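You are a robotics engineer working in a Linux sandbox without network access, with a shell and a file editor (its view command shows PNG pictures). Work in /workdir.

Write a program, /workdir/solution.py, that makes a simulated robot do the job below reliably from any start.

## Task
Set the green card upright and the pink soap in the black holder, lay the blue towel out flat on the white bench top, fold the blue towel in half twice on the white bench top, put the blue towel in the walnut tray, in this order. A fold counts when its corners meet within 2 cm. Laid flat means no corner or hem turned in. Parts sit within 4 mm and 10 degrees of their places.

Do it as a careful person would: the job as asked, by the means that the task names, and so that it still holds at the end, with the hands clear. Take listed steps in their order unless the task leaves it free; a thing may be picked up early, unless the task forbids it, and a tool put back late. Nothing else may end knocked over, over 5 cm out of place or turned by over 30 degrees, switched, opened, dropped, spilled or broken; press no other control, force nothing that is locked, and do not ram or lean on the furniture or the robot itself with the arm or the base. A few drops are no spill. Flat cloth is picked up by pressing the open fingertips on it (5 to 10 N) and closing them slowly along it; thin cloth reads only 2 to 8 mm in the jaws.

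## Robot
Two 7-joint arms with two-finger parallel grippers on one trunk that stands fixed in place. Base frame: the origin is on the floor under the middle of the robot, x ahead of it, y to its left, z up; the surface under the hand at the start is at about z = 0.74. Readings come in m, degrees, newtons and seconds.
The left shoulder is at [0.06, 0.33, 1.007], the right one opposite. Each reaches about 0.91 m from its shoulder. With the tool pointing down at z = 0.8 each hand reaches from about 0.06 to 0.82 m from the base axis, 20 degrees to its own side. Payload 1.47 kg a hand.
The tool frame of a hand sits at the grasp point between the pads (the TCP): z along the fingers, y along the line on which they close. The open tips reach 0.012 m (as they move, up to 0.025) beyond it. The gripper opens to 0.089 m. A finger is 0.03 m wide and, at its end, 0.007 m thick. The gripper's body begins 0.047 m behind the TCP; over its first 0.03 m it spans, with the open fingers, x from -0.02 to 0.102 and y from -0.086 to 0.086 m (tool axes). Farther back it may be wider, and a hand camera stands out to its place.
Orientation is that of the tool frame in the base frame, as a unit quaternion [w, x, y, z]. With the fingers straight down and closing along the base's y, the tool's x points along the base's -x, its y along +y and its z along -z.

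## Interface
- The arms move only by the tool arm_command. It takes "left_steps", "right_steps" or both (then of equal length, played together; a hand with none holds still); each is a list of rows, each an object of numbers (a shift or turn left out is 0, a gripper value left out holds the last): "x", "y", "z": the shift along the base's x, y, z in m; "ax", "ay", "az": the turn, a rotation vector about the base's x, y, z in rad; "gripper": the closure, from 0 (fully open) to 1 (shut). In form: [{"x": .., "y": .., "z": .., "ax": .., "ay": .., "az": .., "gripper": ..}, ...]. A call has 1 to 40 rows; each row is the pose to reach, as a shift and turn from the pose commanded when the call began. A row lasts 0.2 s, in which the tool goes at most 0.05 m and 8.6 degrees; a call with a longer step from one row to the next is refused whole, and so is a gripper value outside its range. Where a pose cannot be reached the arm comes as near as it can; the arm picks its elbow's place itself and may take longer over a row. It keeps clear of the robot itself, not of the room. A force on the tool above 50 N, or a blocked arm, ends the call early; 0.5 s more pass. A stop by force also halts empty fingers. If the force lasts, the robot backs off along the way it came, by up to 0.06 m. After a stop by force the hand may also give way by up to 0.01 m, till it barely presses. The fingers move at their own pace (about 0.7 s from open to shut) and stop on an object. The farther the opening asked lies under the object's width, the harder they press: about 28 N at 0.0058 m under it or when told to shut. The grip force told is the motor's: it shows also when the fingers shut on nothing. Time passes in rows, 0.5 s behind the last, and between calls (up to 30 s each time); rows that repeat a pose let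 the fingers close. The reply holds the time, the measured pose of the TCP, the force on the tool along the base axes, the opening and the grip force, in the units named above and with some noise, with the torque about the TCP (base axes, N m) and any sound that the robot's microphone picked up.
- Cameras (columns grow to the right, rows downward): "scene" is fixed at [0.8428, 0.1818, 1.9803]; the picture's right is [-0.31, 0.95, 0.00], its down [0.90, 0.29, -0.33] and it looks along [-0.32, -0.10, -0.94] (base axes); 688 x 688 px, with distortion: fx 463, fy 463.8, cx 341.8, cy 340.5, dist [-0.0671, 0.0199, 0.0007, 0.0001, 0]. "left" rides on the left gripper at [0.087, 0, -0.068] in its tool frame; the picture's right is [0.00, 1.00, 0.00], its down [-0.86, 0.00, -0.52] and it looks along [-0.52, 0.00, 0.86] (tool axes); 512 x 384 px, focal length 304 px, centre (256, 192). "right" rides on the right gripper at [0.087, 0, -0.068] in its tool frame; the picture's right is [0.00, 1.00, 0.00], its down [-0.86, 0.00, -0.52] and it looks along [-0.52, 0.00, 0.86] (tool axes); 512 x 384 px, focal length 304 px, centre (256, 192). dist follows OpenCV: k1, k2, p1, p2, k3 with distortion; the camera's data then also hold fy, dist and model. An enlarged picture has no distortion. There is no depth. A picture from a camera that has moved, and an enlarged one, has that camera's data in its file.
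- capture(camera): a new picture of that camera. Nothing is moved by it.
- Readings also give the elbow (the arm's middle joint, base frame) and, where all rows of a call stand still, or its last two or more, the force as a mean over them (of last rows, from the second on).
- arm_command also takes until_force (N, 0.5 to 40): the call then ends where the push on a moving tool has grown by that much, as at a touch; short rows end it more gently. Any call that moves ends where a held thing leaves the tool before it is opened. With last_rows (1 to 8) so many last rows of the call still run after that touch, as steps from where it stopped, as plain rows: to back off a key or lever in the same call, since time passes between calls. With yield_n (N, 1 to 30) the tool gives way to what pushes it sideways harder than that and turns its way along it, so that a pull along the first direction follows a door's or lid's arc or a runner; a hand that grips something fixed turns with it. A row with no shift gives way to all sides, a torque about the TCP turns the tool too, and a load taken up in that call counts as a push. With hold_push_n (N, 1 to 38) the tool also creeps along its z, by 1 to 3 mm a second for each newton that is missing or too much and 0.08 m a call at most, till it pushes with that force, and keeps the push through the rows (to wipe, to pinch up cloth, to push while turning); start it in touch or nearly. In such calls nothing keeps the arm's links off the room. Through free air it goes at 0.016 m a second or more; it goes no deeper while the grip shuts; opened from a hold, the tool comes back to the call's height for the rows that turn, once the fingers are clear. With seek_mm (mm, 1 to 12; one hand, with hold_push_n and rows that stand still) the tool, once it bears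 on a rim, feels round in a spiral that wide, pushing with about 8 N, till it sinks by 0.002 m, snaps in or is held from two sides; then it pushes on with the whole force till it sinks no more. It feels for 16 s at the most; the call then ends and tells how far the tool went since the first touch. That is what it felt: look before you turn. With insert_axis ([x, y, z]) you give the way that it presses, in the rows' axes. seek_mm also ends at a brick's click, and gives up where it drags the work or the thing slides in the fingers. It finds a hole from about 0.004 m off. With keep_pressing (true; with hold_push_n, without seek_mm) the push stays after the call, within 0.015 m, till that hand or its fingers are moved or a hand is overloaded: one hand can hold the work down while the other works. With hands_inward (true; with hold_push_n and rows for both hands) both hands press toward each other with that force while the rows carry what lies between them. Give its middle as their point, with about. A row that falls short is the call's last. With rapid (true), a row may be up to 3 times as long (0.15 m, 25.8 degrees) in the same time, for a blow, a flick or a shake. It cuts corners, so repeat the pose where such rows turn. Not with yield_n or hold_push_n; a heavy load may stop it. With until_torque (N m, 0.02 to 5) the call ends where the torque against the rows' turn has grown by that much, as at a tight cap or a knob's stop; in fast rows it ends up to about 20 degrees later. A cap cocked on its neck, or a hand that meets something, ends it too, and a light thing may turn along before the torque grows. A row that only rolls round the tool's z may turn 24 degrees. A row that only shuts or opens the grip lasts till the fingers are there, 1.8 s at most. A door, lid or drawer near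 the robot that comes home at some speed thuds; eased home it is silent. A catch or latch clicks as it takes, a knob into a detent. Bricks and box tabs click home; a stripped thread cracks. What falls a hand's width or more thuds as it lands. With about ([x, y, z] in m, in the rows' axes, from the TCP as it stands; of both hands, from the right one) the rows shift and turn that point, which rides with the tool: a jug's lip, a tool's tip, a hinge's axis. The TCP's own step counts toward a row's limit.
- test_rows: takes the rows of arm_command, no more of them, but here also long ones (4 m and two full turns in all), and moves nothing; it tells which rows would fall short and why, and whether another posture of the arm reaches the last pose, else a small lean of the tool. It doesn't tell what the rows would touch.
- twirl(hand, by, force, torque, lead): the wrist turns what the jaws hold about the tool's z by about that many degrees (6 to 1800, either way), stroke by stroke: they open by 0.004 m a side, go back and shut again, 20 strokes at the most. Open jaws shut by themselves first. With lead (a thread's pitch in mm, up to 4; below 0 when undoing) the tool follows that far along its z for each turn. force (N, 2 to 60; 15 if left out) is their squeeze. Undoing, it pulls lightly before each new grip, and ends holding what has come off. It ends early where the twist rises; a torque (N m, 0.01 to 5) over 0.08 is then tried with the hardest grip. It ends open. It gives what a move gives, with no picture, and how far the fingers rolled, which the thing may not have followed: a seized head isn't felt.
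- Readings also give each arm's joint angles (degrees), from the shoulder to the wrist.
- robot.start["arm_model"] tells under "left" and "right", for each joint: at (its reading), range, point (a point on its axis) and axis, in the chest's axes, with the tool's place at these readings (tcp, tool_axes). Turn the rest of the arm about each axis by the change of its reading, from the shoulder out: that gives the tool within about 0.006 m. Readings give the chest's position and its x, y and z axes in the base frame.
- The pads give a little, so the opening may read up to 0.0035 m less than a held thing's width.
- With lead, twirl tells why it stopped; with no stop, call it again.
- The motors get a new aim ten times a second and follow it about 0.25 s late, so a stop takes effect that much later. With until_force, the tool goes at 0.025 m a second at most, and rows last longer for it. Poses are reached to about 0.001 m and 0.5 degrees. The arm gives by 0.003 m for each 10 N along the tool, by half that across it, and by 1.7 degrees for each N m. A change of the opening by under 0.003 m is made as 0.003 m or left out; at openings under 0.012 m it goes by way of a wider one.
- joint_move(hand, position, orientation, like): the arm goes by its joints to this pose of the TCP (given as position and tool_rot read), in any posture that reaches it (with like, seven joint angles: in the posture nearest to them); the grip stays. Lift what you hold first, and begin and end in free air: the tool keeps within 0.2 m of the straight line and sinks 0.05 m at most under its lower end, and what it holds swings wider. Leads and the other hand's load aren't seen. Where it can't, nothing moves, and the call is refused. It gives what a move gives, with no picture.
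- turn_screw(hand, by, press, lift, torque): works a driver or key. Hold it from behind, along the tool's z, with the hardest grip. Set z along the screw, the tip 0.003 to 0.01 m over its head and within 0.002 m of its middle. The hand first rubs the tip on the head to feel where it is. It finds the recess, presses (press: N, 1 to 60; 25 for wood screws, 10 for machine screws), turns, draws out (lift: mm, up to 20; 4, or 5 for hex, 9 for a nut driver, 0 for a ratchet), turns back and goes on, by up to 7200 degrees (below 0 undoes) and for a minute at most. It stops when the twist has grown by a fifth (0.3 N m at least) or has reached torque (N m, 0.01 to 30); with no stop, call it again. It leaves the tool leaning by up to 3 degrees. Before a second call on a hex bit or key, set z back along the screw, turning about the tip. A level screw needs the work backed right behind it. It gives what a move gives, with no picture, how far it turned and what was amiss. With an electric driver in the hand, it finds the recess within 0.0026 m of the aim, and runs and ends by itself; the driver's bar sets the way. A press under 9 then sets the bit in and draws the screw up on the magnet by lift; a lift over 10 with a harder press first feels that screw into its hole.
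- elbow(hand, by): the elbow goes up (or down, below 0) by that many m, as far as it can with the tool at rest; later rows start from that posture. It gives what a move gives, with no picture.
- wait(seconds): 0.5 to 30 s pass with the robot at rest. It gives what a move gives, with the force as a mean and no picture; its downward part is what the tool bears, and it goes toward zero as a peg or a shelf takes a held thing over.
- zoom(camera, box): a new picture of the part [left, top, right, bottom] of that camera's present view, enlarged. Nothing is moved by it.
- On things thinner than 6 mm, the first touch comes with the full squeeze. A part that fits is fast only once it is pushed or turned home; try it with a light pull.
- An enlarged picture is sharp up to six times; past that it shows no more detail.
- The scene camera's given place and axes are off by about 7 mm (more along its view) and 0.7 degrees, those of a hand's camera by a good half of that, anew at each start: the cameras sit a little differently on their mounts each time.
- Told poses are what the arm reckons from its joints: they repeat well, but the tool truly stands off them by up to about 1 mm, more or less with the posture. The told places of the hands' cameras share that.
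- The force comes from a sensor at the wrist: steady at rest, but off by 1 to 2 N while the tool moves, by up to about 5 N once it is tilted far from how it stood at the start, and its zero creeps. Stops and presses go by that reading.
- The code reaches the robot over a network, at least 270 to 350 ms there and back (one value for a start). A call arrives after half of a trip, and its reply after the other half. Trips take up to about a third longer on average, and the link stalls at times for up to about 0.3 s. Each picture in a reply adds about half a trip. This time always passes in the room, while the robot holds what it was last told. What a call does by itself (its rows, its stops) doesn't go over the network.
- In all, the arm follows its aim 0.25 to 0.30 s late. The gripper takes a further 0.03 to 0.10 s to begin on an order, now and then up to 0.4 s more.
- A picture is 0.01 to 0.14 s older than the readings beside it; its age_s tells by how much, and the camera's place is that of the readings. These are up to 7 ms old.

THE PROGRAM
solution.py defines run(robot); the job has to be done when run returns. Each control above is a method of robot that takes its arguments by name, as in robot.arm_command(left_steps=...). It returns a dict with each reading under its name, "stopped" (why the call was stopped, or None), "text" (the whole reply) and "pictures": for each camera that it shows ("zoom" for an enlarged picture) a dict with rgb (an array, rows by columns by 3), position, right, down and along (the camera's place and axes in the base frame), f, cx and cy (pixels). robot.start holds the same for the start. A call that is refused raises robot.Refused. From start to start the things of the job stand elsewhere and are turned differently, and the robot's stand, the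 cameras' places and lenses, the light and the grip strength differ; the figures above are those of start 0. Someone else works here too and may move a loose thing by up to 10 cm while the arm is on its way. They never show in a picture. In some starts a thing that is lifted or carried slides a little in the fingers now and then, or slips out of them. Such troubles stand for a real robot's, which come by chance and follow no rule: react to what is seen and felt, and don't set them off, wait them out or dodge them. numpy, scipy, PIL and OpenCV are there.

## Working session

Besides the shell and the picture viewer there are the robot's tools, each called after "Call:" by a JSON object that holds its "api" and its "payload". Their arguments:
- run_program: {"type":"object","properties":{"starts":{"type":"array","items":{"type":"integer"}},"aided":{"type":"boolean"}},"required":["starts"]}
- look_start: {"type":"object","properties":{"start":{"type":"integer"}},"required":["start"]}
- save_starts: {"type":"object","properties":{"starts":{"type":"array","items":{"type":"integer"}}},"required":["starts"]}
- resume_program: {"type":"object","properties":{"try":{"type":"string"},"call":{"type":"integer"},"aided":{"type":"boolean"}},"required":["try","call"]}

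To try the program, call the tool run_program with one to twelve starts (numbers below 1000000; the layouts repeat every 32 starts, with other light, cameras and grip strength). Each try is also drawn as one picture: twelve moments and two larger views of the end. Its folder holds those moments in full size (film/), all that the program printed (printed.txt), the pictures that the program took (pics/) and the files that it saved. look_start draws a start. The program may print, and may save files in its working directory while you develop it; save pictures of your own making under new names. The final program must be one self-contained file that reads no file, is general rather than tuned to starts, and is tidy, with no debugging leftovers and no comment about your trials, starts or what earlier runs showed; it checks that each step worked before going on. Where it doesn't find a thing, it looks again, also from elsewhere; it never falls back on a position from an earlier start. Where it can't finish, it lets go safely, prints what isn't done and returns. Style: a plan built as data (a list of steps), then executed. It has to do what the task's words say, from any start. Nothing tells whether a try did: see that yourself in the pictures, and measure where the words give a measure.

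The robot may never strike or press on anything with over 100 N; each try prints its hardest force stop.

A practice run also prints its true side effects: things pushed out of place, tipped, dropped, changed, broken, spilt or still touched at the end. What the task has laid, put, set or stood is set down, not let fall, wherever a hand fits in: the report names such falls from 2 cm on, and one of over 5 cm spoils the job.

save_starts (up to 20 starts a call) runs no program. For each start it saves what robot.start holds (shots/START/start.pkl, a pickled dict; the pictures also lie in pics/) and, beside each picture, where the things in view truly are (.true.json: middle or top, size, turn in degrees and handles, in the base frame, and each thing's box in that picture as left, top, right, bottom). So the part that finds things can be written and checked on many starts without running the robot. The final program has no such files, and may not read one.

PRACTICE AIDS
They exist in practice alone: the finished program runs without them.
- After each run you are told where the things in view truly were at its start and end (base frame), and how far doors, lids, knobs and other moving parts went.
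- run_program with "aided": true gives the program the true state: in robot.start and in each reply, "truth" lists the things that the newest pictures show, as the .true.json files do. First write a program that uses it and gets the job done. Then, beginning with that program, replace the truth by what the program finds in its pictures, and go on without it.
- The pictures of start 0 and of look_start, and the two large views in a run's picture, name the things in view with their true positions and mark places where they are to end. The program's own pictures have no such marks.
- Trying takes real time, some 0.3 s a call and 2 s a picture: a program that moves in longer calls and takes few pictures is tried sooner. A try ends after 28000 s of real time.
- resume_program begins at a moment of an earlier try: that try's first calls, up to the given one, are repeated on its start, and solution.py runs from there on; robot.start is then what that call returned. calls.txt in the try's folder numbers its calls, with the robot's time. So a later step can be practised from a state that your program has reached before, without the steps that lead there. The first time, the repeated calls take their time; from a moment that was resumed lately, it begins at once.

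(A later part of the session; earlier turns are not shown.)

```bash
cd /workdir; cut -c1-230 runs/138_start137/log.txt | head -90
```

```text
[0 rt0] CK 0 STEP 0 get ready
  survey {'card': [717, 649], 'tray': [528, -7], 'lder': [452, 613], 'soap': [478, 726]}
  survey {'card': [717, 649], 'tray': [528, -7], 'lder': [452, 613], 'soap': [478, 726]}
[23 rt21] CK 13 STEP 1 set the green card upright in the 
true up -5.305859483698597 [-1.5217 -1.1401  0.0006]
in hand 0.9836065573770492 [-4.8169  0.3527 63.5782] [-0.467   0.069   0.1099]
  load green card 2.2 lean [7. 3.] left
lowered 3.5 [ 0.0476  0.2134 -0.1402] [ 0.4 -0.1  0.4] stopped in row 20 (l
TROUBLE the card does not come free of what it stands in
  survey {'card': [721, 651], 'tray': [531, -5], 'lder': [456, 615], 'soap': [482, 728]}
FAILED set the green card upright in the black holder
[61 rt50] CK 30 STEP 1 set the green card upright in the 
in hand 0.9629629629629629 [-12.0329   0.4965  62.1011] [-0.6024 -0.0892  0.1055]
  load green card 1.9 lean [8. 4.] left
lowered 3.5 [0.0795 0.1568 0.0449] [0.3 0.7 2.6] None
TROUBLE the card does not come free of what it stands in
  survey {'card': [719, 652], 'tray': [531, -5], 'lder': [456, 615], 'soap': [482, 728]}
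FAILED set the green card upright in the black holder
[100 rt87] CK 50 STEP 1 set the green card upright in the 
in hand 0.9666666666666667 [-6.9692  0.4008 63.1985] [-0.7063  0.0958  0.1012]
  load green card 0.0 lean [8. 4.] left
in hand 1.0 [-7.2317 -0.2696 63.1815] [ 0.7671 -0.1113 -0.096 ]
   err(tool axes) held [0.9702 0.4513 0.7029] holder [-0.2559 -1.2676 -0.0181]
lowered 3.5 [ 0.0784 -0.0476  1.4578] [0.4 0.  0.1] stopped in row 15 (l
lowered 3.5 [ 0.685   0.2841 -1.7006] [0.5 0.5 1.3] None
lowered 3.5 [0.0913 4.7785 8.8583] [ 1.   0.  -0.6] stopped in row 6 (le
lowered 9.0 [ 0.6074  1.3016 -0.1142] [ 2.5 -0.5  3.9] None
  survey {'tray': [531, -5], 'card': [486, 616], 'lder': [455, 615], 'soap': [482, 728]}
seated green card 1.0 [ 0.0582 -1.442   4.9732] 1.0798753521564026 -0.11998475931142139
FAILED set the green card upright in the black holder
[150 rt139] CK 76 STEP 1 set the green card upright in the 
in hand 0.7796610169491526 [-0.7104 -0.6874 63.8179] [-0.2819 -0.0361  0.0594]
  load green card 0.1 lean [0. 0.] left
lowered 3.5 [ 0.0006 -0.0583 -0.7   ] [0.8 0.  0.2] stopped in row 4 (le
  survey {'tray': [530, -5], 'card': [486, 618], 'lder': [454, 616], 'soap': [481, 728]}
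seated green card 1.0 [-1.3615 -1.1308  5.0364] 1.0609762226271402 -0.11015187817343985
FAILED set the green card upright in the black holder
[183 rt166] CK 94 STEP 1 set the green card upright in the 
in hand 0.7213114754098361 [ 1.2805 -0.5408 64.0575] [-0.0878 -0.0439  0.0405]
  load green card 0.6 lean [0. 0.] left
lowered 3.5 [-0.29   -0.1093  1.3001] [0.2 0.1 0. ] stopped in row 4 (le
  survey {'tray': [530, -5], 'card': [486, 615], 'lder': [454, 616], 'soap': [481, 728]}
seated green card 1.0 [ 1.3813 -1.5258  5.0275] 1.1143920535520238 -0.1552821282095067
FAILED set the green card upright in the black holder
[213 rt192] CK 112 STEP 1 set the green card upright in the 
in hand 0.7540983606557377 [ 0.9568 -0.6952 63.9678] [-0.2255  0.0152  0.0847]
  load green card 0.2 lean [0. 0.] left
lowered 3.5 [-0.0599 -0.2157 -0.3   ] [-0.1  0.2  1.7] None
  survey {'tray': [530, -5], 'card': [485, 615], 'lder': [454, 616], 'soap': [481, 728]}
seated green card 1.0 [ 0.6422 -1.4912  4.551 ] 1.022848740774124 -0.07001362453075899
FAILED set the green card upright in the black holder
[244 rt219] CK 130 STEP 1 set the green card upright in the 
in hand 0.7704918032786885 [ 1.2002 -0.761  64.0199] [0.0774 0.0161 0.0298]
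  load green card 0.2 lean [0. 0.] left
lowered 3.5 [ 0.1706 -0.7745 -0.0996] [0.1 0.7 0.3] stopped in row 4 (le
  survey {'tray': [530, -5], 'card': [485, 615], 'lder': [454, 616], 'soap': [481, 728]}
seated green card 1.0 [ 0.6937 -1.3735  5.0275] 1.0041990554334566 -0.14928177641314733
FAILED set the green card upright in the black holder
[280 rt248] CK 149 STEP 1 set the green card upright in the 
in hand 0.8239095719134222 [ 1.0158  0.2557 63.9486] [ 0.6708 -0.0339  0.1519]
  load green card 0.5 lean [0. 0.] left
lowered 3.5 [-0.061   0.6049 -0.6002] [1.  0.4 0.5] stopped in row 4 (le
  survey {'tray': [530, -5], 'card': [485, 617], 'lder': [454, 617], 'soap': [481, 728]}
seated green card 1.0 [-0.5552 -1.4399  4.7779] 1.085142491304139 -0.23663550401420252
FAILED set the green card upright in the black holder
[311 rt274] CK 167 STEP 1 set the green card upright in the 
in hand 0.8032786885245902 [ 0.8636  0.2978 63.9308] [-0.9798  0.0568  0.1712]
  load green card 0.2 lean [0. 0.] left
lowered 3.5 [ 0.1638 -0.3823  0.0998] [0.6 0.9 0.3] stopped in row 4 (le
  survey {'tray': [530, -5], 'card': [484, 617], 'lder': [453, 617], 'soap': [481, 728]}
seated green card 1.0 [-1.6412 -1.5559  4.9982] 1.048002154839445 -0.17442683968769757
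FAILED set the green card upright in the black holder
[344 rt302] CK 186 STEP 1 set the green card upright in the 
in hand 0.8813559322033898 [-0.542  -0.1605 63.8004] [-0.5516 -0.0356  0.1152]
  load green card -0.2 lean [0. 0.] left
lowered 3.5 [ 0.0626  0.4732 -0.3995] [1.  0.4 0.2] stopped in row 4 (le
  survey {'tray': [530, -5], 'card': [484, 616], 'lder': [453, 617], 'soap': [481, 728]}
seated green card 1.0 [-0.4718 -1.4335  4.8793] 1.0506946488597577 -0.1704738232958789
FAILED set the green card upright in the black holder
[382 rt331] END ['set the green card upright in the black holder', 'set the pink soap in the black holder', 'lay the blue towel out flat', 'fold the blue towel in half', 'fold the blue towel in half again', 'put the blue towel in 
```

```bash
cd /workdir && cut -c1-230 runs/138_start149/log.txt | head -100; grep -n "def dev_parts" -A12 dev.py
```

```text
[0 rt0] CK 0 STEP 0 get ready
  survey {'lder': [486, 419], 'soap': [433, 567], 'tray': [565, -234], 'card': [664, 544]}
  survey {'lder': [486, 419], 'soap': [433, 567], 'tray': [565, -234], 'card': [664, 544]}
[27 rt22] CK 13 STEP 1 set the green card upright in the 
true up -4.0011538308851184 [-1.1973 -0.19    0.0001]
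in hand 1.0 [-0.4843 -0.1543 63.839 ] [ 0.8192  0.0339 -0.1162]
  load green card 0.3 lean [0. 0.] left
in hand 1.0 [-1.0082 -0.0134 63.7451] [-0.7849 -0.1785 -0.0293]
   err(tool axes) held [ 0.9846  0.487  -0.0537] holder [-2.5066 -1.0468 -0.009 ]
lowered 3.5 [0.5204 0.4754 2.268 ] [-0.2  0.2  0.5] stopped in row 13 (l
lowered 3.5 [0.4968 0.4049 4.9   ] [-0.2  0.2  0.6] stopped in row 4 (le
lowered 3.5 [ 0.4945 -0.4391  5.4237] [-0.2  0.2  0.6] stopped in row 4 (le
lowered 3.5 [-0.0231  0.1277  4.9044] [-0.3  0.4  0.7] stopped in row 5 (le
lowered 3.5 [-0.3597  0.3455  3.7044] [-0.6  0.2  0.1] stopped in row 5 (le
lowered 3.5 [0.8915 0.5327 5.1011] [-0.7  0.4  0.5] stopped in row 4 (le
lowered 3.5 [ 0.1304  0.1291 -1.2989] [0.7 0.5 0.3] None
lowered 3.5 [-0.8923  4.588  10.6278] [ 1.5 -0.3  0. ] stopped in row 5 (le
lowered 9.0 [0.1831 0.7355 0.4893] [0.5 1.8 5.6] None
  survey {'card': [463, 411], 'lder': [495, 415], 'soap': [444, 563], 'tray': [576, -238]}
seated green card 1.0 [ 3.4642 -0.7418  4.3606] 1.7079973497256642 -0.4104477369658639
FAILED set the green card upright in the black holder
[121 rt122] CK 63 STEP 1 set the green card upright in the 
in hand 0.9828315734863281 [ 0.1025 -0.7676 63.8575] [ 1.388   0.1658 -0.1493]
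  load green card 0.6 lean [-0.  0.] left
lowered 3.5 [ 0.1367 -0.7999 -0.3   ] [-0.4  0.2  0.5] stopped in row 4 (le
  survey {'card': [468, 408], 'lder': [498, 416], 'soap': [446, 564], 'tray': [578, -237]}
seated green card 1.0 [-0.8249 -1.357   4.7763] 1.1657866958858187 -0.03641018783440586
FAILED set the green card upright in the black holder
[151 rt147] CK 81 STEP 1 set the green card upright in the 
in hand 0.8571428571428571 [ 2.2913 -0.4803 64.0404] [ 1.2489  0.2645 -0.153 ]
  load green card -0.6 lean [-0.  0.] left
lowered 3.5 [ 0.1324 -0.0741  0.3004] [-0.7 -0.1  1. ] stopped in row 5 (le
  survey {'card': [467, 408], 'lder': [498, 416], 'soap': [446, 564], 'tray': [578, -237]}
seated green card 1.0 [-0.5846 -0.9641  4.7967] 1.460647519922398 -0.4605864894367926
FAILED set the green card upright in the black holder
[189 rt177] CK 101 STEP 1 set the green card upright in the 
in hand 0.9087835039411273 [ 2.7909 -0.9519 63.985 ] [ 1.5107  0.1272 -0.1416]
  load green card -0.4 lean [-0.  0.] left
lowered 3.5 [-0.0219 -0.2124  0.0001] [-0.1  0.3  0.6] stopped in row 5 (le
  survey {'card': [468, 409], 'lder': [499, 416], 'soap': [446, 564], 'tray': [578, -237]}
seated green card 1.0 [ 0.0547 -1.324   4.8844] 1.3415917609457202 -0.07971735290891502
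FAILED set the green card upright in the black holder
[218 rt203] CK 119 STEP 1 set the green card upright in the 
in hand 0.7826670720027044 [ 5.1008 -1.4426 64.1075] [ 1.6725  0.1434 -0.094 ]
  load green card 0.0 lean [-0.  0.] left
lowered 3.5 [-0.1718 -0.0786 -0.4003] [0.  0.1 0.9] stopped in row 4 (le
  survey {'card': [465, 412], 'lder': [500, 416], 'soap': [446, 564], 'tray': [578, -237]}
seated green card 1.0 [-0.0729  1.1003  4.7535] 6.407196263139034 -0.22773353644831218
FAILED set the green card upright in the black holder
[248 rt229] CK 137 STEP 1 set the green card upright in the 
in hand 0.9836065573770492 [ 0.8751 -0.7113 63.9405] [ 1.2491  0.2065 -0.1575]
  load green card -0.7 lean [-0.  0.] left
lowered 3.5 [0.0411 0.225  0.3999] [0.4 0.5 0.6] stopped in row 4 (le
  survey {'card': [467, 409], 'lder': [498, 415], 'soap': [446, 564], 'tray': [578, -237]}
seated green card 1.0 [-0.5531 -0.8009  4.3626] 1.6480563046628907 -0.5738095850642821
FAILED set the green card upright in the black holder
[295 rt271] CK 163 STEP 1 set the green card upright in the 
in hand 0.9463224567350794 [ 0.4038 -0.8349 63.8874] [ 1.4183  0.1768 -0.1645]
  load green card 0.4 lean [-0.  0.] left
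lowered 3.5 [-0.1727  0.0531 -0.3001] [-0.6  0.5  0.2] stopped in row 4 (le
  survey {'card': [468, 409], 'lder': [499, 415], 'soap': [446, 564], 'tray': [578, -237]}
seated green card 1.0 [-0.388  -1.1236  4.7391] 1.3396809305383661 -0.3222062619022381
FAILED set the green card upright in the black holder
[326 rt302] CK 182 STEP 1 set the green card upright in the 
in hand 0.8672166639758695 [ 5.109  -1.0888 64.0826] [ 1.3618  0.013  -0.1113]
  load green card 0.3 lean [-0.  0.] left
lowered 3.5 [-0.1277  0.2509  1.1   ] [-0.7  0.3  0.3] stopped in row 4 (le
  survey {'card': [468, 410], 'lder': [499, 415], 'soap': [446, 564], 'tray': [578, -237]}
seated green card 1.0 [-0.1902 -1.4047  4.8211] 1.2010600610035738 -0.00740697373578314
FAILED set the green card upright in the black holder
[356 rt331] CK 200 STEP 1 set the green card upright in the 
in hand 0.8901712386334528 [ 5.1112 -1.1887 64.0652] [ 1.3587 -0.0277 -0.1343]
  load green card -0.1 lean [-0.  0.] left
lowered 3.5 [-0.0484  0.6477  1.5998] [-0.4  0.1  0.6] stopped in row 4 (le
  survey {'card': [468, 411], 'lder': [499, 415], 'soap': [446, 564], 'tray': [578, -237]}
seated green card 1.0 [-0.1459 -1.4453  4.8484] 1.1214096002819374 1.2998593147958672
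FAILED set the green card upright in the black holder
[385 rt356] CK 218 STEP 1 set the green card upright in the 
in hand 0.8864930060602003 [ 5.4102 -1.3135 64.0841] [ 1.3981 -0.0228 -0.1543]
  load green card -0.4 lean [-0.  0.] left
lowered 3.5 [-0.0189 -0.1421  1.2003] [-0.2  0.5  0.3] stopped in row 4 (le
  survey {'card': [468, 411], 'lder': [499, 415], 'soap': [446, 564], 'tray': [578, -237]}
seated green card 1.0 [ 1.5559 -1.3685  4.9261] 1.1580253109165444 -0.0774811051740869
FAILED set the green card upright in the black holder
[418 rt383] END ['set the green card upright in the black holder', 'set the pink soap in the black holder', 'lay the blue towel out flat', 'fold the blue towel in half', 'fold the blue towel in half again', 'put the blue towel in 
150:def dev_parts(F,hand,part,holder):
151-    T={t['name']:t for t in F.rig.state.get('truth') or []}; tool=F.rig.tool(hand); g=F.station.held[hand][1]
152-    if part.shape.name in T and HOLDER.name in T:
153-        log('   err(tool axes) held',((tool@g).outward(UP*part.shape.size[2]/2)-T[part.shape.name]['centre'])@tool.axes*1000,'holder',(holder.origin+UP*0.015-T[HOLDER.name]['centre'])@tool.axes*1000)
154-def dev_draw(v,O,C=None,size=400,z=TOP+0.005):
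155-    im=np.ascontiguousarray(O.grid.from_above(v,z)[0][...,::-1]); im=np.clip(im*(200/max(np.percentile(im,90),60)),0,255).astype(np.uint8); im[~O.seen]//=2
156-    k=size/im.shape[0]; im=cv2.resize(im,None,fx=k,fy=k,interpolation=cv2.INTER_AREA)
157-    P=lambda p: tuple(np.round(O.grid.index(p)*k).astype(int).tolist())
158-    for c in O.corners[:5]:
159-        if c.doubt>7: continue
160-        col=(0,200,0) if c.doubt<2 else (0,165,255)
161-        for e,l in zip(c.edges,c.lengths): cv2.line(im,P(c.tip),P(c.tip+e*min(l,0.08)),col,1,cv2.LINE_AA)
162-        cv2.putText(im,'%.1f'%c.doubt,tuple(np.add(P(c.tip),-c.inward*16+[-12,4]).astype(int).tolist()),0,0.45,(0,0,255),1,cv2.LINE_AA)
```

```bash
cd /workdir && grep -h "seated green" runs/13[4-8]_*/log.txt | awk '{$1="";$2="";$3="";print}' | tr -d '[]' | awk '{printf "%.2f %5.1f %5.1f %5.1f tilt %.1f yaw %.1f\n",$1,$2,$3,$4,$5,$6}' | sort -k4 -n | awk 'NR%2==0' ; ls runs/138_start137/pics | sed -n 25,50p | tr '\n' ' '; sed -n 70,77p runs/138_start137/calls.txt | cut -c1-200
```

```text
1.00   0.4   0.1  -2.0 tilt 1.9 yaw -0.4
1.00   0.1  -0.2  -0.8 tilt 1.6 yaw -0.3
1.00  -1.5  -0.7  -0.6 tilt 0.9 yaw -0.2
1.00   0.5   0.7  -0.5 tilt 4.2 yaw -0.3
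0.98   0.5  -1.4  -0.3 tilt 0.5 yaw -0.1
1.00  -0.2  -0.6  -0.3 tilt 1.3 yaw -0.1
1.00   0.2  -1.5  -0.1 tilt 1.0 yaw 0.1
1.00  -0.3  -0.8  -0.1 tilt 1.2 yaw -0.2
1.00   4.2  -0.7   0.1 tilt 1.3 yaw 0.1
1.00   0.4   0.8   0.3 tilt 4.3 yaw -0.1
1.00  -0.1  -0.4   0.5 tilt 1.8 yaw -0.0
1.00  -0.9  -0.7   0.9 tilt 1.5 yaw -0.2
1.00   0.6  -0.5   1.3 tilt 1.7 yaw -0.2
1.00   0.2   0.9   1.4 tilt 5.1 yaw -0.1
1.00  -0.2  -0.7   1.6 tilt 1.5 yaw 0.2
1.00   2.1  -1.6   2.5 tilt 0.2 yaw 0.1
1.00   0.7  -0.9   2.6 tilt 1.2 yaw 0.2
1.00   0.8  -2.5   3.1 tilt 2.1 yaw 0.1
1.00   3.5  -0.7   4.4 tilt 1.7 yaw -0.4
1.00   0.6  -1.5   4.6 tilt 1.0 yaw -0.1
1.00  -0.1   1.1   4.8 tilt 6.4 yaw -0.2
1.00  -0.2  -1.4   4.8 tilt 1.2 yaw -0.0
1.00  -0.6  -1.4   4.8 tilt 1.1 yaw -0.2
1.00   0.1  -1.3   4.9 tilt 1.3 yaw -0.1
1.00  -0.5  -1.4   4.9 tilt 1.1 yaw -0.2
1.00   0.7  -1.4   5.0 tilt 1.0 yaw -0.1
1.00  -1.4  -1.1   5.0 tilt 1.1 yaw -0.1
024_zoom.json 024_zoom.png 030_zoom.json 030_zoom.png 038_zoom.json 038_zoom.png 039_zoom.json 039_zoom.png 042_zoom.json 042_zoom.png 043_left.json 043_left.png 046_zoom.json 046_zoom.png 047_zoom.json 047_zoom.png 049_zoom.json 049_zoom.png 050_left.json 050_left.png 056_zoom.json 056_zoom.png 064_zoom.json 064_zoom.png 065_zoom.json 065_zoom.png 70 140.4 s arm_command
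71 143.1 s arm_command
72 143.4 s zoom
73 144.1 s zoom
74 149.9 s arm_command
75 150.2 s zoom
76 150.8 s zoom
77 155.0 s arm_command
```

```bash
cd /workdir && ls runs/138_start137/pics | grep png | sed -n 20,45p | tr '\n' ' '; ls runs/138_start149/pics | grep png | sed -n 15,40p | tr '\n' ' '; python3 - <<'EOF'
import cv2,numpy as np
def r(p):
    im=cv2.imread(p); return cv2.resize(im,(int(im.shape[1]*400/im.shape[0]),400))
cv2.imwrite('v/a.png',np.hstack([r('runs/138_start137/pics/075_zoom.png'),r('runs/138_start137/pics/076_zoom.png'),r('runs/138_start149/pics/063_zoom.png')]))
EOF
```

```text
047_zoom.png 049_zoom.png 050_left.png 056_zoom.png 064_zoom.png 065_zoom.png 068_zoom.png 073_zoom.png 077_zoom.png 078_zoom.png 093_zoom.png 094_zoom.png 096_zoom.png 097_zoom.png 100_zoom.png 105_zoom.png 114_zoom.png 115_zoom.png 118_zoom.png 119_zoom.png 121_zoom.png 126_zoom.png 135_zoom.png 136_zoom.png 138_zoom.png 139_zoom.png 030_zoom.png 035_zoom.png 039_zoom.png 040_zoom.png 076_zoom.png 077_zoom.png 079_zoom.png 080_zoom.png 083_zoom.png 088_zoom.png 097_zoom.png 098_zoom.png 101_zoom.png 102_zoom.png 105_zoom.png 111_zoom.png 121_zoom.png 122_zoom.png 125_zoom.png 126_zoom.png 128_zoom.png 133_zoom.png 142_zoom.png 143_zoom.png 145_zoom.png 146_zoom.png [ WARN:0@0.007] global loadsave.cpp:275 findDecoder imread_('runs/138_start137/pics/075_zoom.png'): can't open/read file: check file path/integrity
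Traceback (most recent call last):
  File "<stdin>", line 4, in <module>
  File "<stdin>", line 3, in r
AttributeError: 'NoneType' object has no attribute 'shape'
```

View /workdir/v/a.png

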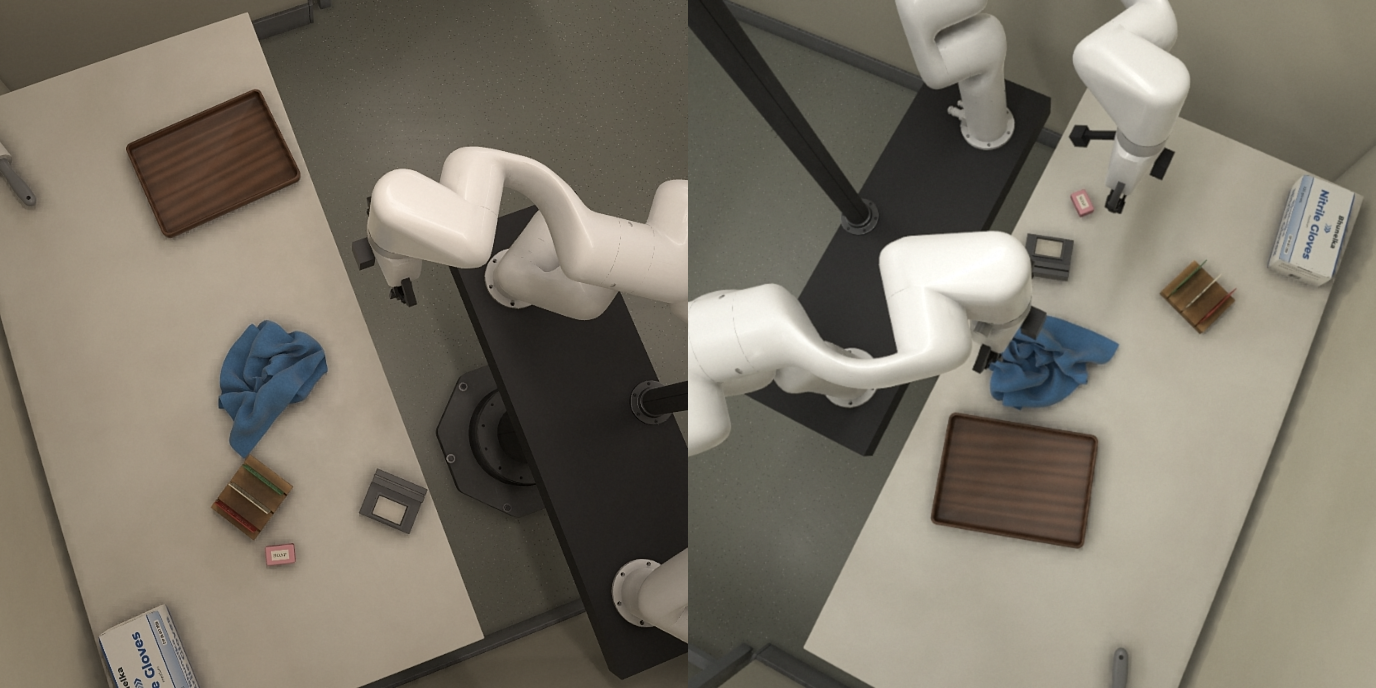

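```bash
cd /workdir && python3 - <<'EOF'
import cv2,numpy as np
def r(p):
    im=cv2.imread(p); return cv2.resize(im,(int(im.shape[1]*330/im.shape[0]),330))
cv2.imwrite('v/a.png',np.hstack([r('runs/138_start137/pics/096_zoom.png'),r('runs/138_start137/pics/097_zoom.png'),r('runs/138_start149/pics/080_zoom.png')]))
EOF
```

```text
(no output)
```

View /workdir/v/a.png

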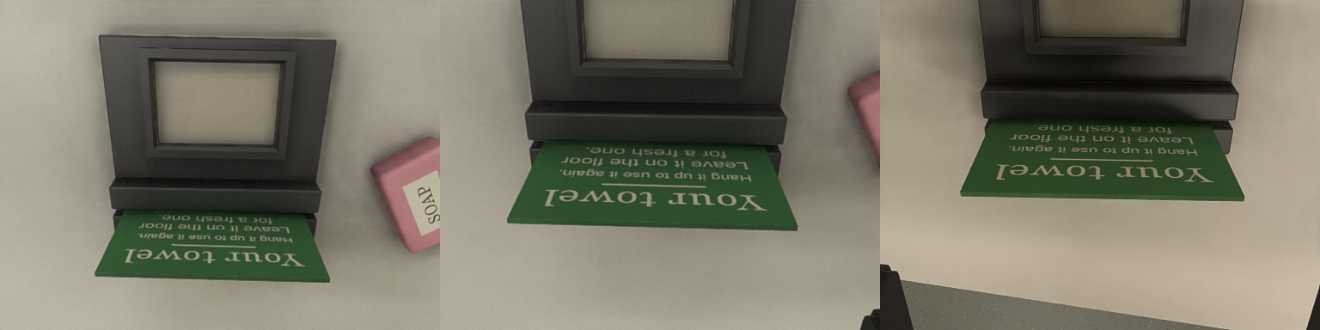

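```bash
cd /workdir && for d in runs/13[4-8]_start*; do a=$(grep -m1 "true up" $d/log.txt | awk '{printf "%.1f",$3}'); b=$(grep -m1 "seated green" $d/log.txt | tr -d '[]' | awk '{printf "%5.1f %5.1f %5.1f tilt %.1f",$5,$6,$7,$8}');  c=$(grep -m1 "seated pink" $d/log.txt | tr -d '[]' | awk '{printf "%5.1f %5.1f %5.1f tilt %.1f",$5,$6,$7,$8}'); [ -n "$a" ] && echo "$a | $b | $c | ${d#runs/}"; done | sort -n; sed -n '/def gauge/,/^    def [a-z]*(self, [a-z]*)/p' src/c_view.py | head -50
```

```text
-5.3 |   0.1  -1.4   5.0 tilt 1.1 |  | 138_start137
-4.6 |   0.8  -2.5   3.1 tilt 2.1 |  -0.7   3.7   5.0 tilt 0.1 | 137_start107
-4.4 |   1.4   0.6   4.4 tilt 2.6 |  -0.6  -0.7   5.2 tilt 0.4 | 136_start91
-4.0 |   3.5  -0.7   4.4 tilt 1.7 |  | 138_start149
-3.6 |   2.1  -1.6   2.5 tilt 0.2 |  -0.6  -4.6   4.3 tilt 0.1 | 138_start151
-3.1 |   1.7  -1.3   2.0 tilt 1.4 |  -0.3   0.4   4.0 tilt 0.5 | 137_start91
-3.0 |   0.5  -1.4  -0.3 tilt 0.5 |   0.1  -3.6   0.8 tilt 0.2 | 137_start90
-2.6 |   4.2  -0.7   0.1 tilt 1.3 |   0.1  -5.5   1.3 tilt 0.0 | 136_start93
-2.4 |  -2.7  -0.9   2.5 tilt 1.4 |   1.2  -4.6   3.1 tilt 0.1 | 137_start96
-2.2 |   0.2   0.9   1.4 tilt 5.1 |  -0.7  -4.2   2.7 tilt 0.0 | 137_start72
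-1.8 |   2.9  -0.6  -0.4 tilt 1.4 |   0.3  -4.6   0.5 tilt 0.1 | 137_start93
-1.7 |  -0.2  -0.7   1.6 tilt 1.5 |   0.4  -0.4   3.1 tilt 0.2 | 138_start129
-1.6 |  -0.1  -0.7   1.3 tilt 1.7 |   0.7  -4.0   3.1 tilt 0.2 | 136_start76
-1.5 |   0.6  -0.5   1.3 tilt 1.7 |  -0.7  -5.3   3.2 tilt 0.1 | 137_start109
-1.1 |  -0.1  -0.4   0.5 tilt 1.8 |  -0.8  -0.5   2.4 tilt 0.0 | 137_start73
-1.1 |  -0.2  -2.4   0.1 tilt 2.7 |  -0.2  -4.5   1.6 tilt 0.1 | 136_start72
-1.1 |  -0.9  -0.7   0.9 tilt 1.5 |   0.8  -0.1   2.2 tilt 0.1 | 138_start148
-1.0 |   0.3   0.6   1.4 tilt 5.0 |  -0.2  -0.4   3.5 tilt 0.1 | 138_start131
-0.7 |  -0.3  -0.6   0.0 tilt 1.8 |   0.6  -3.5   2.9 tilt 0.0 | 136_start95
-0.6 |   0.3  -0.3  -0.2 tilt 1.7 |   0.1  -4.5   1.3 tilt 0.1 | 136_start66
-0.6 |  -1.4  -0.6   0.4 tilt 1.1 |   0.2   0.0   2.2 tilt 0.0 | 136_start78
-0.4 |   0.2  -0.4  -0.5 tilt 1.5 |   0.0  -5.2   1.2 tilt 0.0 | 137_start66
-0.4 |   0.4   0.8   0.3 tilt 4.3 |  -0.8  -4.2   1.1 tilt 0.0 | 137_start113
-0.2 |   0.2  -1.5  -0.1 tilt 1.0 |   0.0  -5.0   1.2 tilt 0.2 | 136_start71
-0.1 |   0.4  -0.6  -0.6 tilt 1.7 |   0.5  -3.6   1.0 tilt 0.2 | 137_start112
-0.1 |   0.8  -1.0   1.2 tilt 2.0 |  -1.1  -4.7   1.9 tilt 0.0 | 138_start132
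-0.1 |   1.0  -0.2  -0.1 tilt 1.9 |  -0.6  -0.7   1.6 tilt 0.0 | 136_start73
0.1 |   0.5  -1.3   0.6 tilt 0.3 |   0.1  -1.2   1.9 tilt 0.1 | 138_start138
0.1 |  -0.3  -0.8  -0.1 tilt 1.2 |   0.8  -4.3   1.3 tilt 0.2 | 136_start70
0.3 |   0.5   0.7  -0.5 tilt 4.2 |  -0.3   1.0   1.8 tilt 0.1 | 138_start143
0.5 |  -1.2  -0.0  -0.9 tilt 1.8 |   0.9  -3.8   0.8 tilt 0.2 | 136_start83
0.8 |  -1.5  -0.7  -0.6 tilt 0.9 |   0.9  -3.9   0.4 tilt 0.1 | 137_start126
1.3 |   0.0  -0.1  -0.3 tilt 1.7 |  -0.3  -1.0   1.2 tilt 0.0 | 138_start133
2.3 |   1.0   0.5  -2.5 tilt 2.4 |   0.4  -3.9  -0.6 tilt 0.1 | 138_start150
2.7 |   0.4   0.1  -2.0 tilt 1.9 |   0.9  -4.5  -0.2 tilt 0.1 | 138_start146
    def gauge(self, hand, view):
        """Finds the camera's true place on the hand from the open fingertips, seen against the bare bench."""
        tool, rays = self.rig.tool(hand), []
        for tip in self.FINGERTIPS:
            low = np.round(view.project(tool.outward(tip))).astype(int) - [45, 35]
            part = view.rgb[low[1]:low[1] + 70, low[0]:low[0] + 90].max(-1).astype(np.float32)
            part = cv2.resize(part, None, fx=4, fy=4, interpolation=cv2.INTER_LINEAR)
            labels = ndimage.label(part < (np.percentile(part, 2) + np.median(part)) / 2)[0]
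            dark = labels == np.argmax(np.bincount(labels[-1, 60:-60], minlength=2)[1:]) + 1
            top = np.argmax(dark.sum(1) > 24)
            if not 8 < top < 260 or not 40 < dark[top + 7].sum() < 120:
                return False
            pixel = np.array([np.argwhere(dark[top + 2:top + 8])[:, 1].mean() + 0.5, top]) / 4 - 0.5 + low
            rays.append(unit(view.rays(pixel) @ tool.axes))
        normals = np.array([np.eye(3) - np.outer(ray, ray) for ray in rays])
        gaps = np.einsum("nij,nj->ni", normals, self.FINGERTIPS - tool.inward(view.position))
        offset = np.linalg.solve(normals.sum(0), gaps.sum(0))
        if np.linalg.norm(offset) > 0.025 or np.abs(normals @ offset - gaps).max() > 0.0015:
            return False
        self.offset[hand] = self.offset[hand] + offset
        return True
```

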